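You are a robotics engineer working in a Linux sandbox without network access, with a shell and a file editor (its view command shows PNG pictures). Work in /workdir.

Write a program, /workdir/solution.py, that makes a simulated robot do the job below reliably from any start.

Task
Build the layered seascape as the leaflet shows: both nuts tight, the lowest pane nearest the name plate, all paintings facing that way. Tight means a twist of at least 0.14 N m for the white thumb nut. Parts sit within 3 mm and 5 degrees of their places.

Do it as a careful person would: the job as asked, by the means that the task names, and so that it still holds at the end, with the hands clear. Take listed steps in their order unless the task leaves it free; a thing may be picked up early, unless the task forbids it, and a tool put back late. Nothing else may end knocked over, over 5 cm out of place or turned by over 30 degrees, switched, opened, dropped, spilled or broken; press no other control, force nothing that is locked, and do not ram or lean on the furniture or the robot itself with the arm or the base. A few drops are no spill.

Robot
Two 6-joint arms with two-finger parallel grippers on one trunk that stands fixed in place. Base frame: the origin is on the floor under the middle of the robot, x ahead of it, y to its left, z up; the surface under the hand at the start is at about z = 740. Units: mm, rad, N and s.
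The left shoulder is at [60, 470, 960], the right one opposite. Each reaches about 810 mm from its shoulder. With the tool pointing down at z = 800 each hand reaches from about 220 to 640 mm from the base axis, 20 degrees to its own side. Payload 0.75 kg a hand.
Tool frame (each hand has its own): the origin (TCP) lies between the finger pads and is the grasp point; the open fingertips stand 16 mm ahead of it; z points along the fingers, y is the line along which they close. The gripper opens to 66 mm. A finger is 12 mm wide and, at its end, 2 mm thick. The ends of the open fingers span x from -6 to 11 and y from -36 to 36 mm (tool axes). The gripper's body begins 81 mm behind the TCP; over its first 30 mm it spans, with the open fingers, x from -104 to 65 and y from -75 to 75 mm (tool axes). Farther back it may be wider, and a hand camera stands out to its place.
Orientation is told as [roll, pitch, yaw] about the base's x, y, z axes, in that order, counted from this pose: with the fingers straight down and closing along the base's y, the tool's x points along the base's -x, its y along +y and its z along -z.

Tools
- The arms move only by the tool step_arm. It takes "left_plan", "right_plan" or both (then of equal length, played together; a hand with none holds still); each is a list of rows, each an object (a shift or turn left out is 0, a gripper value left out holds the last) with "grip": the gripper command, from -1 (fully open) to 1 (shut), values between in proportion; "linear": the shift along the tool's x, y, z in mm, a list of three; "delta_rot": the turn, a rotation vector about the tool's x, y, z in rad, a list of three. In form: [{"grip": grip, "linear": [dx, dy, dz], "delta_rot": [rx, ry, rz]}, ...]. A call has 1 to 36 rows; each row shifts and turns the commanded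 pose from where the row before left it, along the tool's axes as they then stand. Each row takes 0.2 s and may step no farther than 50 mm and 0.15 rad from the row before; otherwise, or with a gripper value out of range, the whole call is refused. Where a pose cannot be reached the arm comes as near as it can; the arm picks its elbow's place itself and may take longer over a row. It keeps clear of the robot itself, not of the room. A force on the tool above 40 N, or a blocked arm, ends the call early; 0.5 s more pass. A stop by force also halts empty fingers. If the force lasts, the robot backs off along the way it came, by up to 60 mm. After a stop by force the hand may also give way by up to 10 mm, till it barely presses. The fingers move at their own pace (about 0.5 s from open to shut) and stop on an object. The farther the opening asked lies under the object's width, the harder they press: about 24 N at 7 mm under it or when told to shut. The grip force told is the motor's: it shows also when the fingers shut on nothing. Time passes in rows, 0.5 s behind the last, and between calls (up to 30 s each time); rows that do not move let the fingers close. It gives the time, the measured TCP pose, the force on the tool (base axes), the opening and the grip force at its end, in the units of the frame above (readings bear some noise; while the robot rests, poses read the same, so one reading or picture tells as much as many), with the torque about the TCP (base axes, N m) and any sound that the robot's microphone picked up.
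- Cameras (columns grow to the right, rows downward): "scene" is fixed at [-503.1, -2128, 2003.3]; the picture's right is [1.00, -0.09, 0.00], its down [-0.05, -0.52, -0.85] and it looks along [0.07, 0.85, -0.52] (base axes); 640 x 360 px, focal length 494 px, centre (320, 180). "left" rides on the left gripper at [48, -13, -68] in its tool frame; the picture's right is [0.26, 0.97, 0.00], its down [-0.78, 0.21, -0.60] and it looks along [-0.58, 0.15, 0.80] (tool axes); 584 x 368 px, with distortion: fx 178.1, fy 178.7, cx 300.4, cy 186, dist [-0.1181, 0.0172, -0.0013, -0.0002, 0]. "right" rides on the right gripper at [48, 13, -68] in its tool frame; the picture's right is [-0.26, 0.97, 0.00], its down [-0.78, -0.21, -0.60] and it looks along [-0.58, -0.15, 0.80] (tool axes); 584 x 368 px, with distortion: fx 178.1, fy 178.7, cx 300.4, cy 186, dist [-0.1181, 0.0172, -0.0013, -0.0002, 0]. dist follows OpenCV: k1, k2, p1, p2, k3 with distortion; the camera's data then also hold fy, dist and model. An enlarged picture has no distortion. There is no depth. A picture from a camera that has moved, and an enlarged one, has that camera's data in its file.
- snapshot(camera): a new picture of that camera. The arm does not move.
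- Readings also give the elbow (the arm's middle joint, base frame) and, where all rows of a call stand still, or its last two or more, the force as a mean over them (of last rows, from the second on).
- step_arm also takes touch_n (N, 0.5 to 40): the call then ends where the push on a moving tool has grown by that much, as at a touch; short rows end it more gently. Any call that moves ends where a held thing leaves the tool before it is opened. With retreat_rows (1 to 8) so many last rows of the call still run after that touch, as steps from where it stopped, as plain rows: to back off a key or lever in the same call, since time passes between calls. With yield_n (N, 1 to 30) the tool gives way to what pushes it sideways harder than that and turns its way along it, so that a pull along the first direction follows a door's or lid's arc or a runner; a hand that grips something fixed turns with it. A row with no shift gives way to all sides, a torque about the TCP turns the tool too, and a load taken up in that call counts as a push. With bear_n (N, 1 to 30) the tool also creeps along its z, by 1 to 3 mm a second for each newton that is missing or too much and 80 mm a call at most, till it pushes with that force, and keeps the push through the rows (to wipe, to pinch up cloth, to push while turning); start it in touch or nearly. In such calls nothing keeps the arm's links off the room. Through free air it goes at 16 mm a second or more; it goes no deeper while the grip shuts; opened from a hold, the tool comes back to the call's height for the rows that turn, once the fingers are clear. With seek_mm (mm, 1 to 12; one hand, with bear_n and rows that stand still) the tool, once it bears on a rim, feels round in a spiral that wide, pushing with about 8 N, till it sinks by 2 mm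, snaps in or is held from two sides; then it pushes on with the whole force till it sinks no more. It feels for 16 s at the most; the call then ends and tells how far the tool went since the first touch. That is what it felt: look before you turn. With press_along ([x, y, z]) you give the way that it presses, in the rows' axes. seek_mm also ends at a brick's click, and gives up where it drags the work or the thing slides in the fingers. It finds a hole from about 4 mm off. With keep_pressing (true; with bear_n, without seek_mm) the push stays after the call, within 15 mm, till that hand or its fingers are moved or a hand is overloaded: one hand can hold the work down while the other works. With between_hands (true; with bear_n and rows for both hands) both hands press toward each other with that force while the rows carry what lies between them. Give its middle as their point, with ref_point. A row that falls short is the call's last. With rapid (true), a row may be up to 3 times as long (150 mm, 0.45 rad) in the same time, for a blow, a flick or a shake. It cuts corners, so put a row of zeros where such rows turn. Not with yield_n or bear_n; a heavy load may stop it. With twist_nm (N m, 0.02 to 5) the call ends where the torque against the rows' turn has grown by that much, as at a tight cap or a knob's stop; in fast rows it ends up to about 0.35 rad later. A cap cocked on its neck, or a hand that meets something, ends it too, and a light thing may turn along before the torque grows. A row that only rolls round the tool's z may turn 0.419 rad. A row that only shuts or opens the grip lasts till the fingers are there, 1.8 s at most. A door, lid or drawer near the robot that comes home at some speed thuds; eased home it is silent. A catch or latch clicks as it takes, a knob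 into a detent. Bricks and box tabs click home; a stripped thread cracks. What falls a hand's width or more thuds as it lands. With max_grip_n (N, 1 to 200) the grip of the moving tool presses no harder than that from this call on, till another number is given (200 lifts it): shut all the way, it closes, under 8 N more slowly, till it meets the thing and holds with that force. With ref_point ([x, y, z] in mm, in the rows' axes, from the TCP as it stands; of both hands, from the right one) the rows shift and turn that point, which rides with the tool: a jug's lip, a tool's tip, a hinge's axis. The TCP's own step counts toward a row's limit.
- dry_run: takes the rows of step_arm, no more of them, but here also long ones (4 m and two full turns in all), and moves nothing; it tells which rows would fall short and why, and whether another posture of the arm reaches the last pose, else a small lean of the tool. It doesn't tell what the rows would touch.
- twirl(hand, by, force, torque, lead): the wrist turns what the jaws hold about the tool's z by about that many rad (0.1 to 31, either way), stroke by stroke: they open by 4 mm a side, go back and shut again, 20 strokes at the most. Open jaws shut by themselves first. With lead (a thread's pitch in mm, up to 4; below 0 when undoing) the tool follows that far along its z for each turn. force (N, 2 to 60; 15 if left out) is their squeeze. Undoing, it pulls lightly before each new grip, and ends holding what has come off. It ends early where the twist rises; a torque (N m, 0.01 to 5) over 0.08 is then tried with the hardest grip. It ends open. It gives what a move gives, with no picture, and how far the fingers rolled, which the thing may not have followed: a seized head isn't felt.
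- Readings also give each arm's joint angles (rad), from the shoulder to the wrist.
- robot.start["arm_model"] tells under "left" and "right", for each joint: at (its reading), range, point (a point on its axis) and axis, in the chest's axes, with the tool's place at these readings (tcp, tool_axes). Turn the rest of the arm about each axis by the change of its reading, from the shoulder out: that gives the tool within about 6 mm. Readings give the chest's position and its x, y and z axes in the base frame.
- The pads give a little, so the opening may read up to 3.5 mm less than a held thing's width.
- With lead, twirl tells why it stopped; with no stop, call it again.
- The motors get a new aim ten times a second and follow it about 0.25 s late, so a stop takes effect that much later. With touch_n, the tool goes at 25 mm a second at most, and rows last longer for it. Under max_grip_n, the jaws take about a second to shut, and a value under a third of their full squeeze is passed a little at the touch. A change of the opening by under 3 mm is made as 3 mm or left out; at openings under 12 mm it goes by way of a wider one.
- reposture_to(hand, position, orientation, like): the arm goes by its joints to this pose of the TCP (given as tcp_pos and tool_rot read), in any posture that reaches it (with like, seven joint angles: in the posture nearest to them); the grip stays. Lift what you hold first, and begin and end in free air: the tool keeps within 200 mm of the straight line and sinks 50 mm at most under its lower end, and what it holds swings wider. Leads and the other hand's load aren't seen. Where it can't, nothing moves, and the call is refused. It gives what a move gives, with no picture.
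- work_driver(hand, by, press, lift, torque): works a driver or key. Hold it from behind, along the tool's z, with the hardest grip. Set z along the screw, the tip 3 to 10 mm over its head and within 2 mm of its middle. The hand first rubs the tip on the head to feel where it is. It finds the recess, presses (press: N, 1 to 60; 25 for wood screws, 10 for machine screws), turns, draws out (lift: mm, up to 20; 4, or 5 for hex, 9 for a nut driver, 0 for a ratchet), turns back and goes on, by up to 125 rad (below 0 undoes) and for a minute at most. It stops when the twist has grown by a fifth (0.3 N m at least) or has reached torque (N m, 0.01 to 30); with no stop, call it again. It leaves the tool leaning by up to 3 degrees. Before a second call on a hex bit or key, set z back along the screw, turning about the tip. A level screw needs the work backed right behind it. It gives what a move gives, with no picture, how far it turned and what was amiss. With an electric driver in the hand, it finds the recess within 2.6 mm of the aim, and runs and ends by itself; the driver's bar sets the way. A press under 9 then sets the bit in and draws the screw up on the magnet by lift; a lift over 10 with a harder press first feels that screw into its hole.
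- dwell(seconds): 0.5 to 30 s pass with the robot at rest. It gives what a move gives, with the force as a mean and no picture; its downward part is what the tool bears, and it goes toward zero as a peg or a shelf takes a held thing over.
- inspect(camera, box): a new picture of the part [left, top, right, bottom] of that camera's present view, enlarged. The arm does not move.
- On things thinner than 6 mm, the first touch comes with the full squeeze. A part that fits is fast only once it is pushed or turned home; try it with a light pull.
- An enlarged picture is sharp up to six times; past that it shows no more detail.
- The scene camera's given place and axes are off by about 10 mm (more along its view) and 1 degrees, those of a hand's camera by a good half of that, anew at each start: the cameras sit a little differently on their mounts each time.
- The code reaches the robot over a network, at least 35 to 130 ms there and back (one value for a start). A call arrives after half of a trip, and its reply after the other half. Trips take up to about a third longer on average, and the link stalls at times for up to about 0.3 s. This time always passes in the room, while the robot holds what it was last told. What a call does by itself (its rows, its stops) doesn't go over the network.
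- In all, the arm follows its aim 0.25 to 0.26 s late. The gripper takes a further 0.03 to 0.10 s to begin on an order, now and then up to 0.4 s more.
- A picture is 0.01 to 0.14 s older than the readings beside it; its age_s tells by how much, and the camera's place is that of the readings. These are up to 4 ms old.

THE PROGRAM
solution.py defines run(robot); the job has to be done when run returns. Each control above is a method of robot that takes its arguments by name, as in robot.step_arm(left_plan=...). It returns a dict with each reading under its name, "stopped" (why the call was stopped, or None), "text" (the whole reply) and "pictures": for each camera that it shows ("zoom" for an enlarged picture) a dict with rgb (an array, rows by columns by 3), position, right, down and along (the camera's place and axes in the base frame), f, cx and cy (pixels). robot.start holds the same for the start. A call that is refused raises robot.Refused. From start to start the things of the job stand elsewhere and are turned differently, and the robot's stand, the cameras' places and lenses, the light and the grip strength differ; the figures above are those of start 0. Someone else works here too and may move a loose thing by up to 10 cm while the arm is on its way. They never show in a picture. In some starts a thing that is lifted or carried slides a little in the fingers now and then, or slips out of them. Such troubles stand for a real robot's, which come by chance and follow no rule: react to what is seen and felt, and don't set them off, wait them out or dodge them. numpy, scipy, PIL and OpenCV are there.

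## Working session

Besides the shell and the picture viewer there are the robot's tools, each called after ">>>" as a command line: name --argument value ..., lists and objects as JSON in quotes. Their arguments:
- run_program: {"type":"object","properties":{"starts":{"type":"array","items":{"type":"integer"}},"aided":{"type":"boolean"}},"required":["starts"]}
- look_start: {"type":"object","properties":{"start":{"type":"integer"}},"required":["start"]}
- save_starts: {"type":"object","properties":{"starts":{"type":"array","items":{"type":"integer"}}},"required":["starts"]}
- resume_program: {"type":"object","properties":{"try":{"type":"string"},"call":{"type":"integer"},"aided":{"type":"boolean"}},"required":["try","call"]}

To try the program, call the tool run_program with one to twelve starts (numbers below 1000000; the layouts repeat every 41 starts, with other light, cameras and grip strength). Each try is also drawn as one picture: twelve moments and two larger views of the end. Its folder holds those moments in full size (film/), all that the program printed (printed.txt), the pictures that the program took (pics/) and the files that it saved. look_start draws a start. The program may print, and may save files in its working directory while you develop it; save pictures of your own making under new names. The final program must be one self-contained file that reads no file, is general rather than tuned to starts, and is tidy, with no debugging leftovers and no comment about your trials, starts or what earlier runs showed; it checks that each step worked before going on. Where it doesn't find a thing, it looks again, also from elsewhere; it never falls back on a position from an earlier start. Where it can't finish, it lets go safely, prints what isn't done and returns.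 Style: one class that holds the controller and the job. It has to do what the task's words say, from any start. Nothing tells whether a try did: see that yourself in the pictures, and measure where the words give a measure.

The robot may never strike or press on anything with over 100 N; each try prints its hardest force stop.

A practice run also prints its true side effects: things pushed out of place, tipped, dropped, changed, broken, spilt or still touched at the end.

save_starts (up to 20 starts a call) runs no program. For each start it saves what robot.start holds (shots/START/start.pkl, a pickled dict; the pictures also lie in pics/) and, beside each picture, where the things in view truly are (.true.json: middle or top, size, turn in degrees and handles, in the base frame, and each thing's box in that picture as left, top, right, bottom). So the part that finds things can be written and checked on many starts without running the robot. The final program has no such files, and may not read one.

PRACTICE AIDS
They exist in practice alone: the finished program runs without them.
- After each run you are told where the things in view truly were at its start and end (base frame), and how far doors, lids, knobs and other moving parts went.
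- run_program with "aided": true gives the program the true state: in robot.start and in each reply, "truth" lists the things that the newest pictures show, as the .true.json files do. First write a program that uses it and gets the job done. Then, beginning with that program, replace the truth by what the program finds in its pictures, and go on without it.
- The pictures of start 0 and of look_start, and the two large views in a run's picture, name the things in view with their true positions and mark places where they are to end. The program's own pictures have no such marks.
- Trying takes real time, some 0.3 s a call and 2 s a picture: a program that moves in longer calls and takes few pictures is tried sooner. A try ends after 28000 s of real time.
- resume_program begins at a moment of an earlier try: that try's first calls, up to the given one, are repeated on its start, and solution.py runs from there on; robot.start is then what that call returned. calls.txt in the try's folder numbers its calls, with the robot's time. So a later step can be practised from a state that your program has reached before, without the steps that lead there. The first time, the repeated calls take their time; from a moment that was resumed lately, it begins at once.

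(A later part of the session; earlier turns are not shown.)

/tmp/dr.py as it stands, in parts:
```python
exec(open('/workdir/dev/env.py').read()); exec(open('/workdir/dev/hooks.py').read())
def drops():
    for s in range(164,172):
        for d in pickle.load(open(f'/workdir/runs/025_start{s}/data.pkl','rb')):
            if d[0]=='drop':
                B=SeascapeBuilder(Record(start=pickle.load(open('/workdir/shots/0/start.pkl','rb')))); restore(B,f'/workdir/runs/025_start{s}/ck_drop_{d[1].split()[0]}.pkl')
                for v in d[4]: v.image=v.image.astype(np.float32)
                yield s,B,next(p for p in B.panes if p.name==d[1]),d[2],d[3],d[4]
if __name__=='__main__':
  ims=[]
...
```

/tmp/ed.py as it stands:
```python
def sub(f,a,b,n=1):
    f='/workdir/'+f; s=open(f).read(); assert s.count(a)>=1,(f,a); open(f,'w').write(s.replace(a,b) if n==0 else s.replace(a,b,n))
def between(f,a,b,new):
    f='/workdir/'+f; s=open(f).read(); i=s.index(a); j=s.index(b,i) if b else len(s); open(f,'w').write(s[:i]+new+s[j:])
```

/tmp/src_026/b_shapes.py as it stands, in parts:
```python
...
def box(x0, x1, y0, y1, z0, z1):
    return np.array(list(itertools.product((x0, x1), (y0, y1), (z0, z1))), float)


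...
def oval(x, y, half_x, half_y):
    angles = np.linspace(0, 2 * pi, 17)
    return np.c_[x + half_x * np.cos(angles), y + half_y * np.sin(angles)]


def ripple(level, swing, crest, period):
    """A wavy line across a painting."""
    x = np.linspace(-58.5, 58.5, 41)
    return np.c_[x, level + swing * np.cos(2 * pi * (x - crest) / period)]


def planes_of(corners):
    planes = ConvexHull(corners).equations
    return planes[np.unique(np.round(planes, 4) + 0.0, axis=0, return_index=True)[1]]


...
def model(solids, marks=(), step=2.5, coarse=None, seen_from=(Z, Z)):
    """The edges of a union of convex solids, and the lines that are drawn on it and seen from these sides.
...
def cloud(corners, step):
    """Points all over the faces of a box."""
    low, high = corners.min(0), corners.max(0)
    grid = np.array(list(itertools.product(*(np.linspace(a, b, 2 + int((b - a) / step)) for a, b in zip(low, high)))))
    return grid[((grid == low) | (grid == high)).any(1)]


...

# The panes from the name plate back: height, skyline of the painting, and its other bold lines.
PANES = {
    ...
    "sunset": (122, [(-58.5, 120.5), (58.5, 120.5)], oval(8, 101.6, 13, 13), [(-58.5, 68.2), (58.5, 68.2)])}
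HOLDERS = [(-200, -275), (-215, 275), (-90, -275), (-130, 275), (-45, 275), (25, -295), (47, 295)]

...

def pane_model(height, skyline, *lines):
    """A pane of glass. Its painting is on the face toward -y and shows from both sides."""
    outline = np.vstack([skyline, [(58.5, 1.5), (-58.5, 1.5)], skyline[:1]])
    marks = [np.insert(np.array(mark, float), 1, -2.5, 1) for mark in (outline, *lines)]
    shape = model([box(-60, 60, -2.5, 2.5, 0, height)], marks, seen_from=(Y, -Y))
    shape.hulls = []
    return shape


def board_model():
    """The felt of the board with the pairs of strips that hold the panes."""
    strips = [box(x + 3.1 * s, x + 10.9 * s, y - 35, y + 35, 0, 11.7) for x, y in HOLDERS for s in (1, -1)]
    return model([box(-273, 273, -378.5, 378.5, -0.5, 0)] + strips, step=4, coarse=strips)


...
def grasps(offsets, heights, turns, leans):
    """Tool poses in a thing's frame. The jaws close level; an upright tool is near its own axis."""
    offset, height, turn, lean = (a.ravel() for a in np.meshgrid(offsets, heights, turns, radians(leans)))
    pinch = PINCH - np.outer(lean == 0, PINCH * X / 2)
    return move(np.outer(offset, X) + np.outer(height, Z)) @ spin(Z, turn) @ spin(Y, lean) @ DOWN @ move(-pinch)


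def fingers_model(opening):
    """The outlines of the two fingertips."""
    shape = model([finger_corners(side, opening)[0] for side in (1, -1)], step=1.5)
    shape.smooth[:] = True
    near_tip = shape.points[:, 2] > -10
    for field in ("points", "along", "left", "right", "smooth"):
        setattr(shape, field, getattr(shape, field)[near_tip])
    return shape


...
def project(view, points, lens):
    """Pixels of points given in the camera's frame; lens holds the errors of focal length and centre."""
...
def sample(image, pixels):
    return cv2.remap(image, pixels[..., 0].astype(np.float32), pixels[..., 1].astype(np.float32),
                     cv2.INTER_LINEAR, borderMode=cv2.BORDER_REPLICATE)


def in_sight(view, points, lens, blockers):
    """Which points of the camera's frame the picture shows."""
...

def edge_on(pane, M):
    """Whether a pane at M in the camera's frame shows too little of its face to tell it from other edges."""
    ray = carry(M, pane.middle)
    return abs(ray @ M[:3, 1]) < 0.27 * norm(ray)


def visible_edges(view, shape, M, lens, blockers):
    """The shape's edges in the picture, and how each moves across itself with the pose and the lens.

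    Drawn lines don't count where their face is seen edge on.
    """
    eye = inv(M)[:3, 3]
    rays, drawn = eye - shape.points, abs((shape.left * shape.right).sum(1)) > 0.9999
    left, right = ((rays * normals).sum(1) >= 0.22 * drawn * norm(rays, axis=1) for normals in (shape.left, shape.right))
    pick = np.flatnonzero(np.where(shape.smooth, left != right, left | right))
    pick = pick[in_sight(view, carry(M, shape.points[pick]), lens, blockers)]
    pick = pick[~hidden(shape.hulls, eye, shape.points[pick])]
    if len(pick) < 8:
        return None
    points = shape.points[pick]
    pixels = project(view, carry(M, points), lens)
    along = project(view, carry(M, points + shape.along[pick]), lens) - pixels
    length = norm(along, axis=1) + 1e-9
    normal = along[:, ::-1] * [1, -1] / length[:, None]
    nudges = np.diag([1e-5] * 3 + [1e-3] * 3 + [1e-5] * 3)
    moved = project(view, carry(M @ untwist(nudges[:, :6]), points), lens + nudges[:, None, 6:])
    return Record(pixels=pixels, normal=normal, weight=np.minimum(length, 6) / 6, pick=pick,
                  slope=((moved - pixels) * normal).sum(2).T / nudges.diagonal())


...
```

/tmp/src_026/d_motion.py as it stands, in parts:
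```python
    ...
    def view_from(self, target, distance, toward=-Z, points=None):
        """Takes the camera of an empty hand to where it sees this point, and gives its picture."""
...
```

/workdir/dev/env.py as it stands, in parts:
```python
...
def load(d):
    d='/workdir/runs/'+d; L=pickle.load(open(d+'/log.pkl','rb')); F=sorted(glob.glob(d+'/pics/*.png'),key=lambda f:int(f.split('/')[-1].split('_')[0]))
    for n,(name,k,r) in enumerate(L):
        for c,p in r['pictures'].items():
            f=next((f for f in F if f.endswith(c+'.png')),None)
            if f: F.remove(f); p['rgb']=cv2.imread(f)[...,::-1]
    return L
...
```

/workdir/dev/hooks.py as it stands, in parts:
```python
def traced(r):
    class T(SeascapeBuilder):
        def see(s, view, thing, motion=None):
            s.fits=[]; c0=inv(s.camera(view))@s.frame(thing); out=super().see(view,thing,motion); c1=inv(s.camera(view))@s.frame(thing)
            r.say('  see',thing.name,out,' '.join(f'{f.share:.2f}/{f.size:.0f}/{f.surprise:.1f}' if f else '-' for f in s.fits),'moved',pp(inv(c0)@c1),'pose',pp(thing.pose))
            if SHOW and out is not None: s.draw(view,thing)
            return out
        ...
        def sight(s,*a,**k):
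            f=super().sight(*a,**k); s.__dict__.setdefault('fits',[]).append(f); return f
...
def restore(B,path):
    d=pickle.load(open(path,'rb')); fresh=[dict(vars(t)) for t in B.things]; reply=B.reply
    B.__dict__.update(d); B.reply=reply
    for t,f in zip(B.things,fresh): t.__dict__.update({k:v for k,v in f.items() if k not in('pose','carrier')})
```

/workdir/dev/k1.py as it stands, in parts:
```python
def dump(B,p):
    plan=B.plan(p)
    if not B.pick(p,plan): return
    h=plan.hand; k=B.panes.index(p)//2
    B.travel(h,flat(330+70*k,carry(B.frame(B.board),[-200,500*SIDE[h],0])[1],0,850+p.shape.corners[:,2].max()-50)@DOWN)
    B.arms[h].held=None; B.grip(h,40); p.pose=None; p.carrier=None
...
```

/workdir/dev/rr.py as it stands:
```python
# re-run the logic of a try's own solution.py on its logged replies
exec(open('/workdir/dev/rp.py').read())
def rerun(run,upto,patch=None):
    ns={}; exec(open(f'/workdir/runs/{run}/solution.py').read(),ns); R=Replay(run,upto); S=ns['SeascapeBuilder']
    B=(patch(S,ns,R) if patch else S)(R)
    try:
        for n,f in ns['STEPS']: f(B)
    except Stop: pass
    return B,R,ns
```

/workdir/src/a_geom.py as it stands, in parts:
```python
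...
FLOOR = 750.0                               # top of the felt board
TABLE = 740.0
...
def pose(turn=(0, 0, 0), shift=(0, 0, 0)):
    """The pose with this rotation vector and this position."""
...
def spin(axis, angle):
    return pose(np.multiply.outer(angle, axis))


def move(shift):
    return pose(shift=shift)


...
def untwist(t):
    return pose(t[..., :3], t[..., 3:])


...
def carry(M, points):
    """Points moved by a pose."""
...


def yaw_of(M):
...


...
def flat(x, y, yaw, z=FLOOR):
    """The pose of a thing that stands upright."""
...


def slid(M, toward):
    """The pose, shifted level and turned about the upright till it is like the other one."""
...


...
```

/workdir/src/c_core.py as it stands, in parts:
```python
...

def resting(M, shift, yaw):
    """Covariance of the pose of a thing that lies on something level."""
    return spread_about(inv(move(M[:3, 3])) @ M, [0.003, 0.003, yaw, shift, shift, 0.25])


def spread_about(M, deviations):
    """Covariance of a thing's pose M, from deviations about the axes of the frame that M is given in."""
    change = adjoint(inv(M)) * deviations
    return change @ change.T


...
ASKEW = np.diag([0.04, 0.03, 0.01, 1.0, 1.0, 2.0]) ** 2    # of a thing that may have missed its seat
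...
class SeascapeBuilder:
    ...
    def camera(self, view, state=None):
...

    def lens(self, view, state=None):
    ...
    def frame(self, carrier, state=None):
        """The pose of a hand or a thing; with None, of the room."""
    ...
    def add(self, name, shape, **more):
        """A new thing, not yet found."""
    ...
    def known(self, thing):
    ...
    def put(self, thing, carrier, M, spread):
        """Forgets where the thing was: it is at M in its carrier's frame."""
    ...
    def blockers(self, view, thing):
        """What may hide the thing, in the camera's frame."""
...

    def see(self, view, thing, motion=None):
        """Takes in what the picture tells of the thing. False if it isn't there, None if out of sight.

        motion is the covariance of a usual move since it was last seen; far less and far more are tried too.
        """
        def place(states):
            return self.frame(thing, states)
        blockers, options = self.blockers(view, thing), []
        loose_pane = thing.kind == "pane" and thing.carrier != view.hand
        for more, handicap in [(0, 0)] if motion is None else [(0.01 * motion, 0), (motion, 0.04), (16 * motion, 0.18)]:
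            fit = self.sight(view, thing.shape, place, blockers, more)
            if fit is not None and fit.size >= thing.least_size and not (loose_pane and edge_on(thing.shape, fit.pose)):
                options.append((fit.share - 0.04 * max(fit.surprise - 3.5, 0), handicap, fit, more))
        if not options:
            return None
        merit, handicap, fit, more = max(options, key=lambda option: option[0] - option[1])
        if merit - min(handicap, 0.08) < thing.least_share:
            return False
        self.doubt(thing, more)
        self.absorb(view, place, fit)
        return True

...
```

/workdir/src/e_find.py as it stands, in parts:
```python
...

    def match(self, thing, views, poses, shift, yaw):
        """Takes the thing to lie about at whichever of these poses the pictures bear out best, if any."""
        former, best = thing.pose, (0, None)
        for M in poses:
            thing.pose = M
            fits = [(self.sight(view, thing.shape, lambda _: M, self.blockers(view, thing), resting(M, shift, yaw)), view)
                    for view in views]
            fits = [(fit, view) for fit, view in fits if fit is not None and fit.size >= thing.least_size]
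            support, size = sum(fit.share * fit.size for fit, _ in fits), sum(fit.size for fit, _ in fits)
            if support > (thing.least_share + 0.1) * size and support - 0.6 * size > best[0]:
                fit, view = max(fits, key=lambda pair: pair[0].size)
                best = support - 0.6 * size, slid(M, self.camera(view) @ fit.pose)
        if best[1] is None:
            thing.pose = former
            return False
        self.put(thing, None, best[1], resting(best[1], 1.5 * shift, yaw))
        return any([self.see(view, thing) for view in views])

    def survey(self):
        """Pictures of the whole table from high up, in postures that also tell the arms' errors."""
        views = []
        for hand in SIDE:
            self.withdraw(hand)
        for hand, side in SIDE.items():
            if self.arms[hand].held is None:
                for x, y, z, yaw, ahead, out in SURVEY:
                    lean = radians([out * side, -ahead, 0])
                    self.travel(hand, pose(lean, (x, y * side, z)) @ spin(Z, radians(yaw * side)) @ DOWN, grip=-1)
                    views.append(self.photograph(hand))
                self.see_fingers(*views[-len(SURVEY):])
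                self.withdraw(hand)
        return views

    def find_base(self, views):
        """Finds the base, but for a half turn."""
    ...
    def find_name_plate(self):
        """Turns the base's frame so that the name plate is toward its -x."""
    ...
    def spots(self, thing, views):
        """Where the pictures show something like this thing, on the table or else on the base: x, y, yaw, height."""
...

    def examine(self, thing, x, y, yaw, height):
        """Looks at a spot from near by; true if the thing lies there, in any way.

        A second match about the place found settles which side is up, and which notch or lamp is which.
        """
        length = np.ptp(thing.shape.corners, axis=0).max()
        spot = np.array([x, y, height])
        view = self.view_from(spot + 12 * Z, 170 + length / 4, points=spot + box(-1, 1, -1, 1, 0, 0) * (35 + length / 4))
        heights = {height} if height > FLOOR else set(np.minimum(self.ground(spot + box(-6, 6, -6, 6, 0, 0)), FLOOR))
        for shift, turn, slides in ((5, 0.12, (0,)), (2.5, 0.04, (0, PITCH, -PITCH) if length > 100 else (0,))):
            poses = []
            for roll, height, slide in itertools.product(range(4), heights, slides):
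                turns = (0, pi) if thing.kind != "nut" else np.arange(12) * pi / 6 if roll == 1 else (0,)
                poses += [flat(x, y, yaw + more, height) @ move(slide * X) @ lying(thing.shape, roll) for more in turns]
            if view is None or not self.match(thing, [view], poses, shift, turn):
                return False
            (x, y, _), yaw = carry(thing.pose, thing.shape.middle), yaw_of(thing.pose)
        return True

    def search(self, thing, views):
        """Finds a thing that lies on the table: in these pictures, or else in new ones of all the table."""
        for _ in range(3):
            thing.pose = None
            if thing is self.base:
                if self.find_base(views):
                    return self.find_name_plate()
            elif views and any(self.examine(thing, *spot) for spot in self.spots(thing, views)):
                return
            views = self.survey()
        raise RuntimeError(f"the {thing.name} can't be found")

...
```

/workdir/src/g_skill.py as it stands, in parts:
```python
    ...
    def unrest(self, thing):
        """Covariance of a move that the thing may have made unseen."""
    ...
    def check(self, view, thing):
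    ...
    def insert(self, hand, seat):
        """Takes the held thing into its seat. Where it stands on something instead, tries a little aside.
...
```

View /tmp/m.png

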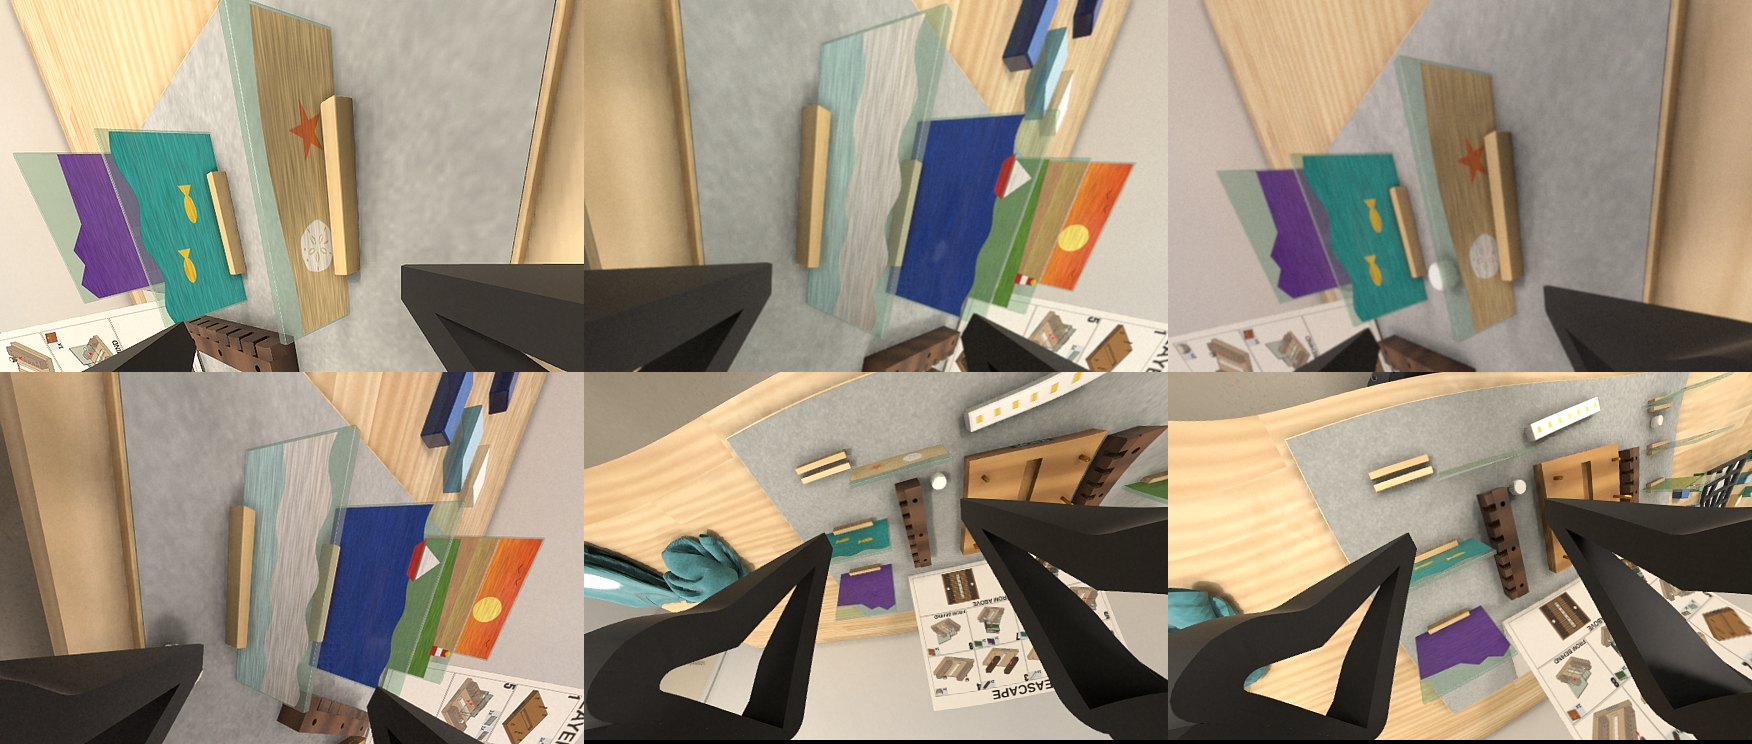

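```bash
cd /workdir && cp -r src /tmp/src_027 && cat > /tmp/e3.py <<'EOF'
exec(open('/tmp/ed.py').read())
S='src/b_shapes.py'
between(S,'# The panes from the name plate back','HOLDERS =','''# The panes from the name plate back: height, main colour, the line up to which that goes, other bold lines.
PANES = {
    "sand": (50, (150, 127, 90), ripple(41.2, 2.65, 22, 142), oval(-19, 21.6, 11.3, 11.3)),
    "surf": (62, (140, 172, 166), ripple(28.5, 1.85, -16, 29), ripple(55, 2.4, -7.6, 29)),
    "wave": (74, (45, 120, 114), ripple(67, 2.85, 0, 46.7), oval(-24.3, 44, 9, 4.1), oval(14.8, 30.7, 9, 4.1)),
    "boat": (86, (42, 56, 112), ripple(70.2, 1.5, 0, 33.4),
             [(-38.5, 72.5), (-29, 83.7), (-19.5, 72.5)], [(-37, 66.3), (-21, 66.3)]),
    "lighthouse": (98, (80, 113, 50), [(-58.5, 71.6), (58.5, 82.9)],
                   [(26.7, 80), (28.1, 93.7), (34.2, 93.7), (35.6, 80)]),
    "hill": (110, (96, 63, 124), [(-58.5, 97), (-43, 105.8), (-27.3, 96), (-13.7, 100), (6.1, 85.2), (58.5, 81.3)]),
    "sunset": (122, (190, 108, 48), [(-58.5, 120.5), (58.5, 120.5)],
               oval(8, 101.6, 13, 13), [(-58.5, 68.2), (58.5, 68.2)])}
''')
between(S,'def pane_model(','def board_model(','''def pane_model(height, colour, skyline, *lines):
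    """A pane of glass. Its painting is on the face toward -y and shows from both sides.

    It comes with points all over the main colour and points just round it.
    """
    def on_face(points):
        return np.insert(np.array(points, float), 1, -2.5, 1)
    outline = np.vstack([skyline, [(58.5, 1.5), (-58.5, 1.5)], skyline[:1]])
    shape = model([box(-60, 60, -2.5, 2.5, 0, height)], map(on_face, (outline, *lines)), seen_from=(Y, -Y))
    x = np.r_[-66, np.linspace(-53, 53, 10), 66]
    top = np.interp(x, *np.transpose(skyline))
    z = np.vstack([0 * x - 6, np.outer(np.linspace(0.1, 0.92, 7), top), top + 8])
    points, inside = on_face(np.c_[np.tile(x, 9), z.ravel()]), np.pad(np.ones((7, 10), bool), 1).ravel()
    shape.painted, shape.border, shape.tint, shape.hulls = points[inside], points[~inside], tint(colour), []
    return shape


''')
sub(S,'''def planes_of(''','''def tint(colours):
    """Colours without their brightness."""
    logs = np.log(np.add(colours, 10))
    return logs - logs.mean(-1, keepdims=True)


def planes_of(''')
sub(S,'''def visible_edges(''','''def likeness(view, pane, points, lens):
    """How well the picture has the pane's main colour at these rows of points in the camera's frame, from 0 to 1."""
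    miss = norm(tint(sample(view.image, project(view, points, lens))) - pane.tint, axis=-1)
    return 1 / (1 + (miss / min(0.03 + 0.55 * norm(pane.tint), 0.25)) ** 4)


def visible_edges(''')
sub('dev/hooks.py',"for t,f in zip(B.things,fresh): t.__dict__.update({k:v for k,v in f.items() if k not in('pose','carrier')})","for t,f in zip(B.things,fresh): t.__dict__.update({k:v for k,v in f.items() if k not in('pose','carrier') and not (t.kind=='base' and k in('shape','least_share'))})")
EOF
python3 /tmp/e3.py; cat > /tmp/t3.py <<'EOF'
exec(open('/tmp/dr.py').read().split("if __name__")[0])
def guess(self,pane,views,last):
    shape, rng = pane.shape, np.random.default_rng(0)
    centre = shape.painted.mean(0)
    def score(poses):
        total = 0
        for view in views:
            M = inv(self.camera(view)) @ poses
            ray = carry(M, centre)
            area = abs((ray * M[:, :3, 1]).sum(1)) / norm(ray, axis=1)
            inside, beside = (likeness(view, shape, carry(M, points - centre + centre), self.lens(view)).mean(1) for points in (shape.painted, shape.border))
            total = total + area * (inside - 0.45 - 0.7 * beside)
        return total
    x, y = (carry(last, centre)[:2] + rng.normal(0, 55, (3000, 2))).T
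    poses = flat(x, y, yaw_of(last) + rng.normal(0, 0.4, 3000), FLOOR + rng.exponential(20, 3000)) @ spin(X, rng.uniform(-1.8, 1.8, 3000)) @ move(-centre)
    for size in np.geomspace(12, 1, 14):
        best = poses[np.argsort(-score(poses))[:40]]
        poses = np.tile(best, (20, 1, 1)) @ move(centre) @ untwist(rng.normal(0, size, (800, 6)) * ([0.015] * 3 + [0.7] * 3)) @ move(-centre)
        poses[:40] = best
    return best[0], score(best[:1])[0]
ims=[]
for s,B,p,last,T,V in drops():
    t0=time.time(); p.pose=None; M,sc=guess(B,p,V,last); t=T[0]
    print(s,p.name,t['centre'],t['yaw'],t['tilt'],'got',carry(M,p.shape.middle),round(degrees(yaw_of(M))),round(degrees(np.arccos(M[2,2]))),f'{sc:.2f} {time.time()-t0:.1f}s',len(V))
    c=p.shape.painted.mean(0); p.carrier=None
    for F in pose(np.vstack([0*X,np.eye(3)*pi])):
        N=M@move(c)@F@move(-c); p.pose=N; cov=spread_about(move(-c),[0.06]*3+[4]*3)
        fits=[B.sight(v,p.shape,lambda _:N,B.blockers(v,p),cov) for v in V]; fits=[f for f in fits if f and f.size>15 and not edge_on(p.shape,f.pose)]
        print('     ',' '.join(f'{f.share:.2f}/{f.size:.0f}' for f in fits),round(sum((f.share-.6)*f.size for f in fits)))
EOF
OMP_NUM_THREADS=1 python3 /tmp/t3.py
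```

```text
164 sand pane [424.0, -152.0, 775.0] -90.0 0 got [ 399.73 -257.92  739.39] -93 47 0.14 1.0s 4
      0.37/94 0.37/60 -35
      0.40/85 0.38/57 -30
      0.36/83 0.39/53 -32
      0.37/92 0.44/60 -31
165 wave pane [558.0, -252.0, 759.0] -90.0 101 got [ 557.28 -245.49  757.96] -91 97 1.65 0.9s 4
      0.68/97 0.65/115 0.67/129 0.69/118 32
      0.49/104 0.53/113 0.49/130 0.45/110 -51
      0.53/97 0.56/109 0.56/129 0.51/117 -26
      0.47/104 0.59/117 0.61/130 0.53/120 -22
165 boat pane [512.0, 224.0, 775.0] -87.0 93 got [490.86 226.09 781.  ] -84 90 1.82 0.9s 4
      0.47/109 0.51/126 0.47/131 0.48/118 -57
      0.82/100 0.78/124 0.79/130 0.79/121 92
      0.67/104 0.70/123 0.67/130 0.62/123 32
      0.57/105 0.59/125 0.56/126 0.56/113 -14
166 lighthouse pane [534.0, 311.0, 764.0] -90.0 90 got [524.67 309.59 768.85] -91 81 1.70 0.8s 4
      0.72/113 0.66/130 0.69/130 0.64/138 39
      0.36/116 0.39/133 0.47/126 0.51/141 -86
      0.46/116 0.43/130 0.52/124 0.45/136 -69
      0.53/117 0.52/132 0.50/132 0.42/122 -53
166 hill pane [627.0, -255.0, 759.0] -90.0 97 got [ 622.73 -255.07  756.53] -89 88 1.91 0.9s 4
      0.72/103 0.71/134 0.75/122 0.76/107 61
      0.47/102 0.45/110 0.57/125 0.39/100 -55
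      0.52/85 0.60/133 0.63/113 0.47/101 -16
      0.53/95 0.63/135 0.60/119 0.52/96 -10
167 sunset pane [664.0, 330.0, 752.0] -90.0 90 got [663.35 338.72 749.41] -92 84 1.60 0.9s 4
      0.81/107 0.76/159 0.78/155 0.76/143 98
      0.59/109 0.64/156 0.62/155 0.53/142 -1
      0.69/109 0.65/145 0.68/155 0.62/141 32
      0.67/106 0.67/144 0.64/143 0.61/142 25
169 wave pane [501.0, -184.0, 802.0] -89.0 17 got [ 519.74 -165.8   763.25] -79 36 -0.06 0.8s 4
      0.44/93 -15
      0.41/88 -17
      0.40/92 -19
      0.37/93 -21
169 boat pane [510.0, 289.0, 764.0] -89.0 90 got [509.96 286.88 759.96] -88 86 1.87 0.9s 4
      0.76/101 0.82/137 0.81/135 0.74/123 93
      0.44/130 0.53/135 0.51/128 0.43/141 -65
      0.52/127 0.61/135 0.60/132 0.50/143 -24
      0.67/109 0.65/141 0.67/119 0.56/113 18
170 lighthouse pane [510.0, 298.0, 799.0] -86.0 4 got [523.2  297.09 778.8 ] -86 2 -0.04 0.8s 4
      0.63/89 0.44/97 -14
      0.54/89 -5
      0.56/82 -3
      0.44/91 0.47/93 -26
170 hill pane [605.0, -225.0, 805.0] -86.0 0 got [ 608.81 -221.63  804.08] -87 3 0.11 0.9s 4
      0.75/117 17
      0.47/114 -15
      0.48/115 -14
      0.44/116 -18
171 sunset pane [702.0, 326.0, 759.0] -89.0 96 got [699.22 321.77 758.02] -90 90 1.55 0.9s 4
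      0.76/122 0.74/151 0.72/166 0.71/149 78
      0.51/115 0.59/150 0.64/169 0.57/146 -9
      0.66/120 0.65/150 0.66/162 0.64/138 29
      0.60/121 0.64/142 0.65/152 0.60/129 12
```

```bash
cd /workdir && cat > /tmp/t4.py <<'EOF'
exec(open('/workdir/dev/rr.py').read())
SH={n+' pane':pane_model(*v) for n,v in PANES.items()}; res={}
def patch(S,ns,R):
    class T(S):
        def see(s,view,thing,motion=None):
            o=super().see(view,thing,motion)
            if o and thing.kind=='pane' and thing.carrier!=view.hand:
                sh=SH[thing.name]; P=carry(inv(s.camera(view))@s.frame(thing),sh.painted); P=P[in_sight(view,P,s.lens(view),s.blockers(view,thing))]
                res.setdefault(thing.name[:4],[]).append(f"{likeness(view,sh,P[None],s.lens(view)).mean():.2f}/{len(P)}" if len(P) else 'none')
            return o
    return T
for run in sys.argv[1:]:
    res={}
    try: rerun(run,1e9,patch)
    except Exception as e: print(repr(e))
    print(run); [print('  ',k,*v) for k,v in res.items()]; sys.stdout.flush()
EOF
(OMP_NUM_THREADS=1 timeout 560 python3 /tmp/t4.py 026_start174 026_start178 026_start182 026_start186 > /tmp/o1.txt 2>&1 &) ; OMP_NUM_THREADS=1 timeout 560 python3 /tmp/t4.py 026_start188 026_start196 026_start205 026_start207 > /tmp/o2.txt 2>&1; sleep 5; cat /tmp/o1.txt /tmp/o2.txt
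```

```text
026_start174
   sand 0.89/58 0.88/57 0.89/56 0.90/47 0.91/64
   surf 0.53/70 0.98/70 0.97/70 0.99/3 1.00/3
   wave 0.83/64 0.63/59 0.66/58 0.60/22 0.66/30
   boat 0.65/64 0.82/66 0.82/61 0.79/14 0.82/20
   ligh 0.92/64 0.98/45 0.98/39 0.93/9 0.90/10
   hill 0.93/66 0.95/39 0.93/34 0.96/4 0.95/5
   suns 0.91/70 0.79/37 0.76/33 0.65/9 0.63/20
026_start178
   sand 0.94/58 0.44/57 0.44/57 0.53/48 0.53/64
   surf 0.32/55 0.24/70 0.23/70 0.17/10 0.25/4
   wave 0.62/64 0.32/61 0.36/58 0.45/20 0.50/30
   boat 0.67/64 0.86/68 0.81/65 0.64/16 0.75/18
   ligh 0.46/64 0.86/45 0.86/39 0.95/7 0.98/8
   hill 0.86/66 0.52/37 0.49/36 0.55/5 0.54/5
   suns 0.43/70 0.88/36 0.87/31 0.86/8 0.81/20
026_start182
   sand 0.94/58 0.90/60 0.90/60 0.87/48 0.91/64
   surf 0.31/55 0.38/70 0.38/70 0.33/9 0.35/6
   wave 0.73/64 0.79/62 0.80/57 0.83/24 0.83/32
   boat 0.67/64 0.80/67 0.80/67 0.87/15 0.87/20
   ligh 0.98/64 0.88/54 0.87/42 0.90/11 0.86/10
   hill 0.95/64 0.97/46 0.96/37 0.88/9 0.67/14
   suns 0.96/70 0.86/39 0.88/31 0.77/13 0.79/20
026_start186
   sand 0.94/58 0.91/58 0.92/59 0.90/52 0.91/64
   surf 0.39/56 0.32/70 0.30/70 0.24/13 0.34/3
   wave 0.69/64 0.80/59 0.81/59 0.85/17 0.81/30
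   boat 0.87/64 0.79/68 0.73/66 0.60/17 0.69/20
   ligh 0.97/64 0.89/46 0.87/35 0.92/7 0.99/8
   hill 0.90/66 0.94/37 0.99/28 0.97/5 0.96/5
   suns 0.95/70 0.91/36 0.89/34 0.67/13 0.71/20
026_start188
   sand 0.94/58 0.90/54 0.90/54 0.90/44 0.91/64
   surf 0.18/70 0.42/70 0.35/68 none none
   wave 0.66/64 0.61/61 0.53/54 0.26/22 0.45/28
   boat 0.70/64 0.87/67 0.82/61 0.30/15 0.47/15
   ligh 0.98/64 0.81/46 0.80/36 0.67/6 0.73/6
   hill 0.90/65 0.84/39 0.83/37 0.90/6 0.85/6
   suns 0.96/70 0.87/30 0.82/25 0.76/4 0.78/10
026_start196
   sand 0.91/58 0.88/60 0.88/61 0.89/54 0.91/64
   surf 0.56/57 0.98/70 0.97/68 0.93/3 0.97/3
   wave 0.74/64 0.86/60 0.83/54 0.77/19 0.74/28
   boat 0.66/64 0.70/68 0.72/66 0.70/18 0.88/16
   ligh 0.94/64 0.97/46 0.95/37 0.85/9 0.98/8
   hill 0.96/64 0.96/37 0.96/28 0.99/4 1.00/5
   suns 0.95/70 0.84/30 0.83/32 0.52/9 0.71/11
026_start205
   sand 0.94/58 0.90/59 0.90/59 0.89/52 0.91/64
   surf 0.32/57 0.50/70 0.44/68 0.32/4 0.49/3
   wave 0.75/64 0.88/58 0.86/54 0.82/20 0.76/27
   boat 0.67/64 0.77/67 0.77/67 0.68/15 0.79/20
   ligh 0.98/64 0.87/49 0.85/38 0.92/12 0.99/9
   hill 0.90/65 0.95/65 0.95/65 0.94/38 0.92/36 0.98/5 0.97/6
   suns 0.96/70 0.89/28 0.87/26 0.90/38 0.90/34 0.79/14 0.81/20
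026_start207
   sand 0.93/58 0.91/58 0.91/57 0.88/50 0.90/64
   surf 0.32/55 0.83/70 0.82/70 0.57/4 0.78/3
   wave 0.77/64 0.81/60 0.82/59 0.78/17 0.79/30
   boat 0.76/64 0.86/67 0.82/66 0.80/15 0.87/20
   ligh 0.98/64 0.93/44 0.94/37 0.89/8 0.91/10
   hill 0.89/66 0.96/38 0.97/27 0.91/4 0.66/4 0.86/14 0.49/18
   suns 0.96/70 0.88/35 0.86/31 0.85/11 0.82/20
```

```bash
cd /workdir && cat > /tmp/t4.py <<'EOF'
exec(open('/workdir/dev/rr.py').read())
SH={n+' pane':pane_model(*v) for n,v in PANES.items()}; res=[]
def patch(S,ns,R):
    class T(S):
        def see(s,view,thing,motion=None):
            o=super().see(view,thing,motion)
            if o and thing.kind=='pane' and thing.carrier!=view.hand:
                def col(M,P):
                    P=carry(inv(s.camera(view))@M,P); P=P[in_sight(view,P,s.lens(view),s.blockers(view,thing))]
                    return sample(view.image,project(view,P,s.lens(view))[None])[0] if len(P)>20 else None
                a=col(s.frame(thing),SH[thing.name].painted); b=col(s.frame(s.board),cloud(box(-260,60,-370,370,0,0),20))
                if a is not None and b is not None: res.append((run,thing.name[:4],view.hand,a,b,tint(view.image[::4,::4]).reshape(-1,3)))
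            return o
    return T
for run in sys.argv[2:]:
    try: rerun(run,1e9,patch)
    except Exception as e: print(repr(e))
pickle.dump(res,open(sys.argv[1],'wb'))
EOF
(OMP_NUM_THREADS=1 timeout 560 python3 /tmp/t4.py /tmp/c1.pkl 026_start174 026_start178 026_start182 026_start186 026_start203 > /tmp/o1.txt 2>&1 &) ; OMP_NUM_THREADS=1 timeout 560 python3 /tmp/t4.py /tmp/c2.pkl 026_start188 026_start196 026_start205 026_start207 026_start209 > /tmp/o2.txt 2>&1; sleep 15; cat /tmp/o1.txt /tmp/o2.txt; cat > /tmp/t5.py <<'EOF'
exec(open('/workdir/dev/env.py').read())
R=pickle.load(open('/tmp/c1.pkl','rb'))+pickle.load(open('/tmp/c2.pkl','rb'))
for n in PANES:
    A=np.array([np.median(tint(r[3]),0) for r in R if r[1]==n[:4]]); F=np.array([np.median(tint(r[4]),0) for r in R if r[1]==n[:4]])
    print(n,len(A),'raw',A.mean(0),A.std(0),'felt',F.mean(0),F.std(0),'rel',(A-F).mean(0),(A-F).std(0),'nominal',tint(PANES[n][1]), 'rgb',np.exp((A-F).mean(0))*110-10)
EOF
python3 /tmp/t5.py
```

```text
Traceback (most recent call last):
  File "/tmp/t5.py", line 2, in <module>
    R=pickle.load(open('/tmp/c1.pkl','rb'))+pickle.load(open('/tmp/c2.pkl','rb'))
                  ~~~~^^^^^^^^^^^^^^^^^^^^
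FileNotFoundError: [Errno 2] No such file or directory: '/tmp/c1.pkl'
```

```bash
cd /workdir && sleep 20; cat /tmp/o1.txt; python3 /tmp/t5.py
```

```text
Traceback (most recent call last):
  File "/tmp/t5.py", line 2, in <module>
    R=pickle.load(open('/tmp/c1.pkl','rb'))+pickle.load(open('/tmp/c2.pkl','rb'))
                  ~~~~^^^^^^^^^^^^^^^^^^^^
FileNotFoundError: [Errno 2] No such file or directory: '/tmp/c1.pkl'
```

```bash
cd /workdir && sed -i "s#pickle.load(open('/tmp/c1.pkl','rb'))+##" /tmp/t5.py && python3 /tmp/t5.py
```

```text
sand 25 raw [ 0.23  0.06 -0.29] [0.03 0.01 0.03] felt [ 0.04  0.01 -0.05] [0.02 0.01 0.02] rel [ 0.19  0.05 -0.24] [0.02 0.   0.02] nominal [ 0.21  0.05 -0.26] rgb [123.43 105.33  76.41]
surf 15 raw [-0.04  0.06 -0.02] [0.03 0.01 0.03] felt [ 0.03  0.02 -0.05] [0.02 0.01 0.02] rel [-0.07  0.04  0.03] [0.01 0.01 0.02] nominal [-0.12  0.08  0.04] rgb [ 92.29 104.7  103.56]
wave 20 raw [-0.49  0.29  0.21] [0.11 0.05 0.06] felt [ 0.04  0.02 -0.05] [0.02 0.01 0.02] rel [-0.53  0.27  0.26] [0.11 0.05 0.06] nominal [-0.56  0.3   0.26] rgb [ 54.69 134.09 132.87]
boat 15 raw [-0.34 -0.1   0.45] [0.08 0.01 0.08] felt [ 0.03  0.02 -0.05] [0.02 0.01 0.02] rel [-0.37 -0.12  0.49] [0.07 0.01 0.08] nominal [-0.36 -0.13  0.49] rgb [ 65.75  87.58 169.97]
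lighthouse 15 raw [ 0.06  0.34 -0.41] [0.03 0.04 0.06] felt [ 0.03  0.02 -0.05] [0.02 0.01 0.02] rel [ 0.03  0.32 -0.36] [0.02 0.04 0.06] nominal [ 0.03  0.34 -0.37] rgb [103.69 141.85  66.74]
hill 17 raw [ 0.06 -0.3   0.24] [0.03 0.05 0.05] felt [ 0.04  0.01 -0.05] [0.02 0.01 0.02] rel [ 0.02 -0.32  0.29] [0.02 0.05 0.04] nominal [ 0.05 -0.33  0.28] rgb [102.74  70.17 136.65]
sunset 18 raw [ 0.56  0.08 -0.64] [0.03 0.02 0.04] felt [ 0.03  0.02 -0.05] [0.02 0.01 0.02] rel [ 0.52  0.06 -0.58] [0.02 0.02 0.03] nominal [ 0.59  0.06 -0.65] rgb [175.88 106.34  51.45]
```

```bash
cd /workdir && cat > /tmp/e4.py <<'EOF'
exec(open('/tmp/ed.py').read())
S='src/b_shapes.py'; C='src/c_core.py'; D='src/d_motion.py'; E='src/e_find.py'; F='src/f_plan.py'; G='src/g_skill.py'
for a,b in (('(150, 127, 90)','(148, 127, 93)'),('(140, 172, 166)','(150, 170, 168)'),('(45, 120, 114)','(44, 112, 111)'),('(42, 56, 112)','(42, 57, 114)'),
            ('(80, 113, 50)','(82, 113, 52)'),('(96, 63, 124)','(93, 63, 125)'),('(190, 108, 48)','(180, 109, 52)')): sub(S,a,b)
sub(S,'height, main colour, the line up to which that goes, other bold lines.','height, main colour, the line up to which that goes, and other bold lines.')
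between(S,'def likeness(','def visible_edges(','''def likeness(view, pane, felt):
    """How well each pixel has the pane's main colour, from 0 to 1; the felt at these pixels counts as grey."""
    tints = tint(cv2.GaussianBlur(view.image, (0, 0), 1))
    miss = norm(tints - np.median(sample(tints, felt[None])[0], 0) - pane.tint, axis=2)
    return (1 / (1 + (miss / min(0.02 + 0.5 * norm(pane.tint), 0.27)) ** 4)).astype(np.float32)


''')
sub(S,'''def fingers_model(''','''def side_grasps(height):
    """Grasps of a pane by either side, square to it or aslant, from deep to shallow."""
    one_side = grasps((49, 53, 57), np.linspace(13, height - 13, 5), 0, (65, 90, 115))
    return np.vstack([spin(Z, side) @ one_side @ spin(Z, jaws) for side in (0, pi) for jaws in (0, pi)])


def fingers_model(''')
between(C,'def resting(','def spread_about(','''def resting(M, shift, yaw, tilt=0.003):
    """Covariance of the pose of a thing that lies on something level, or with a greater tilt, on anything."""
    return spread_about(inv(move(M[:3, 3])) @ M, [tilt, tilt, yaw, shift, shift, 80 * tilt])


''')
between(E,'    def match(','    def survey(','''    def match(self, thing, views, poses, shift, yaw, tilt=0.003):
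        """Takes the thing to lie about at whichever of these poses the pictures bear out best, if any."""
        former, best = thing.pose, (0, None)
        for M in poses:
            thing.pose, fits = M, []
            for view in views:
                fit = self.sight(view, thing.shape, lambda _: M, self.blockers(view, thing), resting(M, shift, yaw, tilt))
                if self.telling(view, thing, fit):
                    fits.append((fit.size, fit.share, self.camera(view) @ fit.pose))
            merit = sum(size * (share - 0.6) for size, share, _ in fits)
            if merit > best[0] and sum(size * (share - thing.least_share - 0.1) for size, share, _ in fits) > 0:
                found = max(fits, key=lambda fit: fit[0])[2]
                best = merit, found if tilt > 0.01 else slid(M, found)
        if best[1] is None:
            thing.pose = former
            return False
        self.put(thing, None, best[1], resting(best[1], 1.5 * shift, yaw, tilt))
        return any([self.see(view, thing) for view in views])

''')
sub(C,'''        loose_pane = thing.kind == "pane" and thing.carrier != view.hand
''','')
sub(C,'''            if fit is not None and fit.size >= thing.least_size and not (loose_pane and edge_on(thing.shape, fit.pose)):
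''','''            if self.telling(view, thing, fit):
''')
sub(C,'''    def see(self, view''','''    def telling(self, view, thing, fit):
        """Whether a fit rests on enough of the thing. A pane must show its face, except to the hand that holds it."""
        if fit is None or fit.size < thing.least_size:
            return False
        ray = carry(fit.pose, thing.shape.middle)
        return thing.kind != "pane" or thing.carrier == view.hand or abs(ray @ fit.pose[:3, 1]) > 0.27 * norm(ray)

    def see(self, view''')
between(S,'def edge_on(','def likeness(','')
sub(E,'''    def examine(self, thing, x, y, yaw, height):''','''    def examine(self, thing, x, y, yaw, height, tilt):''')
sub(E,'''            if view is None or not self.match(thing, [view], poses, shift, turn):''','''            if view is None or not self.match(thing, [view], move(60 * tilt * Z) @ poses, shift, turn, tilt):''')
between(E,'    def search(',None,'''    def find_pane(self, pane, views, last):
        """Finds a pane that stands or lies in any way, near where it was last.

        Its main colour is fitted first; the edges then tell which way round it is.
        """
        def cover(poses):
            total = -np.maximum(TABLE - carry(poses, shape.corners)[..., 2].min(1), 0) / 50
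            for view, image in zip(views, images):
                M = inv(self.camera(view)) @ poses
                ray = carry(M, shape.middle)
                inside, outside = (sample(image, project(view, carry(M, points), self.lens(view))).mean(1)
                                   for points in (shape.painted, shape.border))
                total += abs((ray * M[:, :3, 1]).sum(1)) / norm(ray, axis=1) * np.maximum(inside - 0.7 * outside - 0.3, -0.1)
            return total

        shape, rng, images = pane.shape, np.random.default_rng(0), []
        centre = move(shape.painted.mean(0))
        for view in views:
            felt = carry(inv(self.camera(view)) @ self.frame(self.board), cloud(box(-260, 260, -370, 370, 0, 0), 20))
            images.append(likeness(view, shape, project(view, felt[in_sight(view, felt, self.lens(view), [])], self.lens(view))))
        x, y, yaw = rng.normal([*last[:2, 3], yaw_of(last)], [65, 65, 0.5], (4000, 3)).T
        poses = flat(x, y, yaw, FLOOR + rng.exponential(25, 4000)) @ spin(X, rng.uniform(-1.8, 1.8, 4000)) @ inv(centre)
        for size in np.geomspace(12, 1, 16):
            best = poses[np.argsort(-cover(poses))[:40]]
            steps = untwist(rng.normal(0, size * np.repeat([0.015, 0.7], 3), (20, 40, 6)))
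            poses = np.vstack([best, *(best @ centre @ steps @ inv(centre))])
        ways_round = best[0] @ centre @ pose(pi * np.eye(4)[:, 1:]) @ inv(centre)
        return self.match(pane, views, [last, *ways_round], 4, 0.06, 0.06)

    def search(self, thing, views):
        """Finds a thing that lies on the table: in these pictures, or else in new ones of all the table."""
        last = self.frame(thing) if self.known(thing) else None
        for tilt in (0.003, 0.003, 0.12):
            thing.pose = None
            if thing is self.base:
                if self.find_base(views):
                    return self.find_name_plate()
            elif thing.kind == "pane":
                if self.find_pane(thing, views, last):
                    return
            elif views and any(self.examine(thing, *spot, tilt) for spot in self.spots(thing, views)):
                return
            views = self.survey()
        raise RuntimeError(f"the {thing.name} can't be found")

    def locate(self, thing):
        """Looks from several sides at the place where a thing is missed, and then searches for it.

        A loose pane is easily mistaken for its neighbours, so it is always searched for.
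        """
        last = self.frame(thing)
        top = np.r_[carry(last, thing.shape.middle)[:2], carry(last, thing.shape.cloud)[:, 2].max()]
        views = []
        ways, distance = np.array([X, Y, -Y, -X]) - 2.5 * Z, 250
        if thing.kind == "pane":
            ways, distance = carry(spin(Z, yaw_of(last)), np.array([Y, -Y, Y + X, Y - X]) - 1.5 * Z), 190
        for way in ways:
            view = self.view_from(top, distance, way)
            if view is None:
                continue
            views.append(view)
            if thing.carrier is not None:
                if self.check(view, thing.carrier) and self.see(view, thing, ASKEW + self.unrest(thing)):
                    return
            elif thing.kind == "pane":
                self.see(view, self.board)
            elif self.check(view, thing) or self.match(thing, views, [last], 6, 0.08):
                return
        self.search(thing, views)
''')
EOF
python3 /tmp/e4.py; cat > /tmp/t3.py <<'EOF'
exec(open('/tmp/dr.py').read().split("if __name__")[0])
ims=[]
for s,B,p,last,T,V in drops():
    t0=time.time(); p.pose=None; p.carrier=None; k=B.panes.index(p); ok=B.find_pane(p,V,B.frame(B.board)@flat(*HOLDERS[k],-pi/2,0)); t=T[0]
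    M=B.frame(p) if ok else np.eye(4)
    print(s,p.name,t['centre'],t['yaw'],t['tilt'],ok,'got',carry(M,p.shape.middle),round(degrees(yaw_of(M))),round(degrees(np.arccos(M[2,2]))),'corners z',np.sort(carry(M,p.shape.corners)[:,2])[:4]-FLOOR,f'{time.time()-t0:.1f}s',len(V))
EOF
OMP_NUM_THREADS=1 python3 /tmp/t3.py
```

```text
164 sand pane [424.0, -152.0, 775.0] -90.0 0 False got [ 0.  0. 25.] 0 0 corners z [-750. -750. -750. -750.] 1.7s 4
165 wave pane [558.0, -252.0, 759.0] -90.0 101 True got [ 558.1  -245.6   755.61] -89 100 corners z [-3.85 -3.12  1.07  1.79] 2.2s 4
165 boat pane [512.0, 224.0, 775.0] -87.0 93 True got [505.51 229.1  774.19] -86 94 corners z [10.08 15.02 16.12 21.06] 2.0s 4
166 lighthouse pane [534.0, 311.0, 764.0] -90.0 90 True got [528.9  310.49 761.99] -90 89 corners z [ 8.38  8.47 10.51 10.6 ] 2.2s 4
166 hill pane [627.0, -255.0, 759.0] -90.0 97 True got [ 622.43 -255.18  756.02] -90 95 corners z [-2.03 -0.13  2.95  4.85] 2.1s 4
167 sunset pane [664.0, 330.0, 752.0] -90.0 90 True got [664.12 337.67 749.02] -89 89 corners z [-4.7  -4.09 -2.86 -2.25] 2.7s 4
169 wave pane [501.0, -184.0, 802.0] -89.0 17 True got [ 501.36 -183.25  800.83] -89 17 corners z [-1.74 -1.73 32.46 32.47] 2.4s 4
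169 boat pane [510.0, 289.0, 764.0] -89.0 90 True got [510.85 290.67 762.7 ] -89 89 corners z [ 8.83  9.44 10.97 11.57] 2.6s 4
170 lighthouse pane [510.0, 298.0, 799.0] -86.0 4 True got [513.34 296.76 798.47] -86 5 corners z [-0.73 -0.42 -0.33 -0.03] 2.4s 4
170 hill pane [605.0, -225.0, 805.0] -86.0 0 True got [ 609.18 -224.96  803.32] -86 0 corners z [-1.81 -1.81 -1.55 -1.55] 2.4s 4
171 sunset pane [702.0, 326.0, 759.0] -89.0 96 True got [702.93 324.43 755.94] -89 95 corners z [-2.57 -2.18  2.41  2.79] 2.9s 4
```

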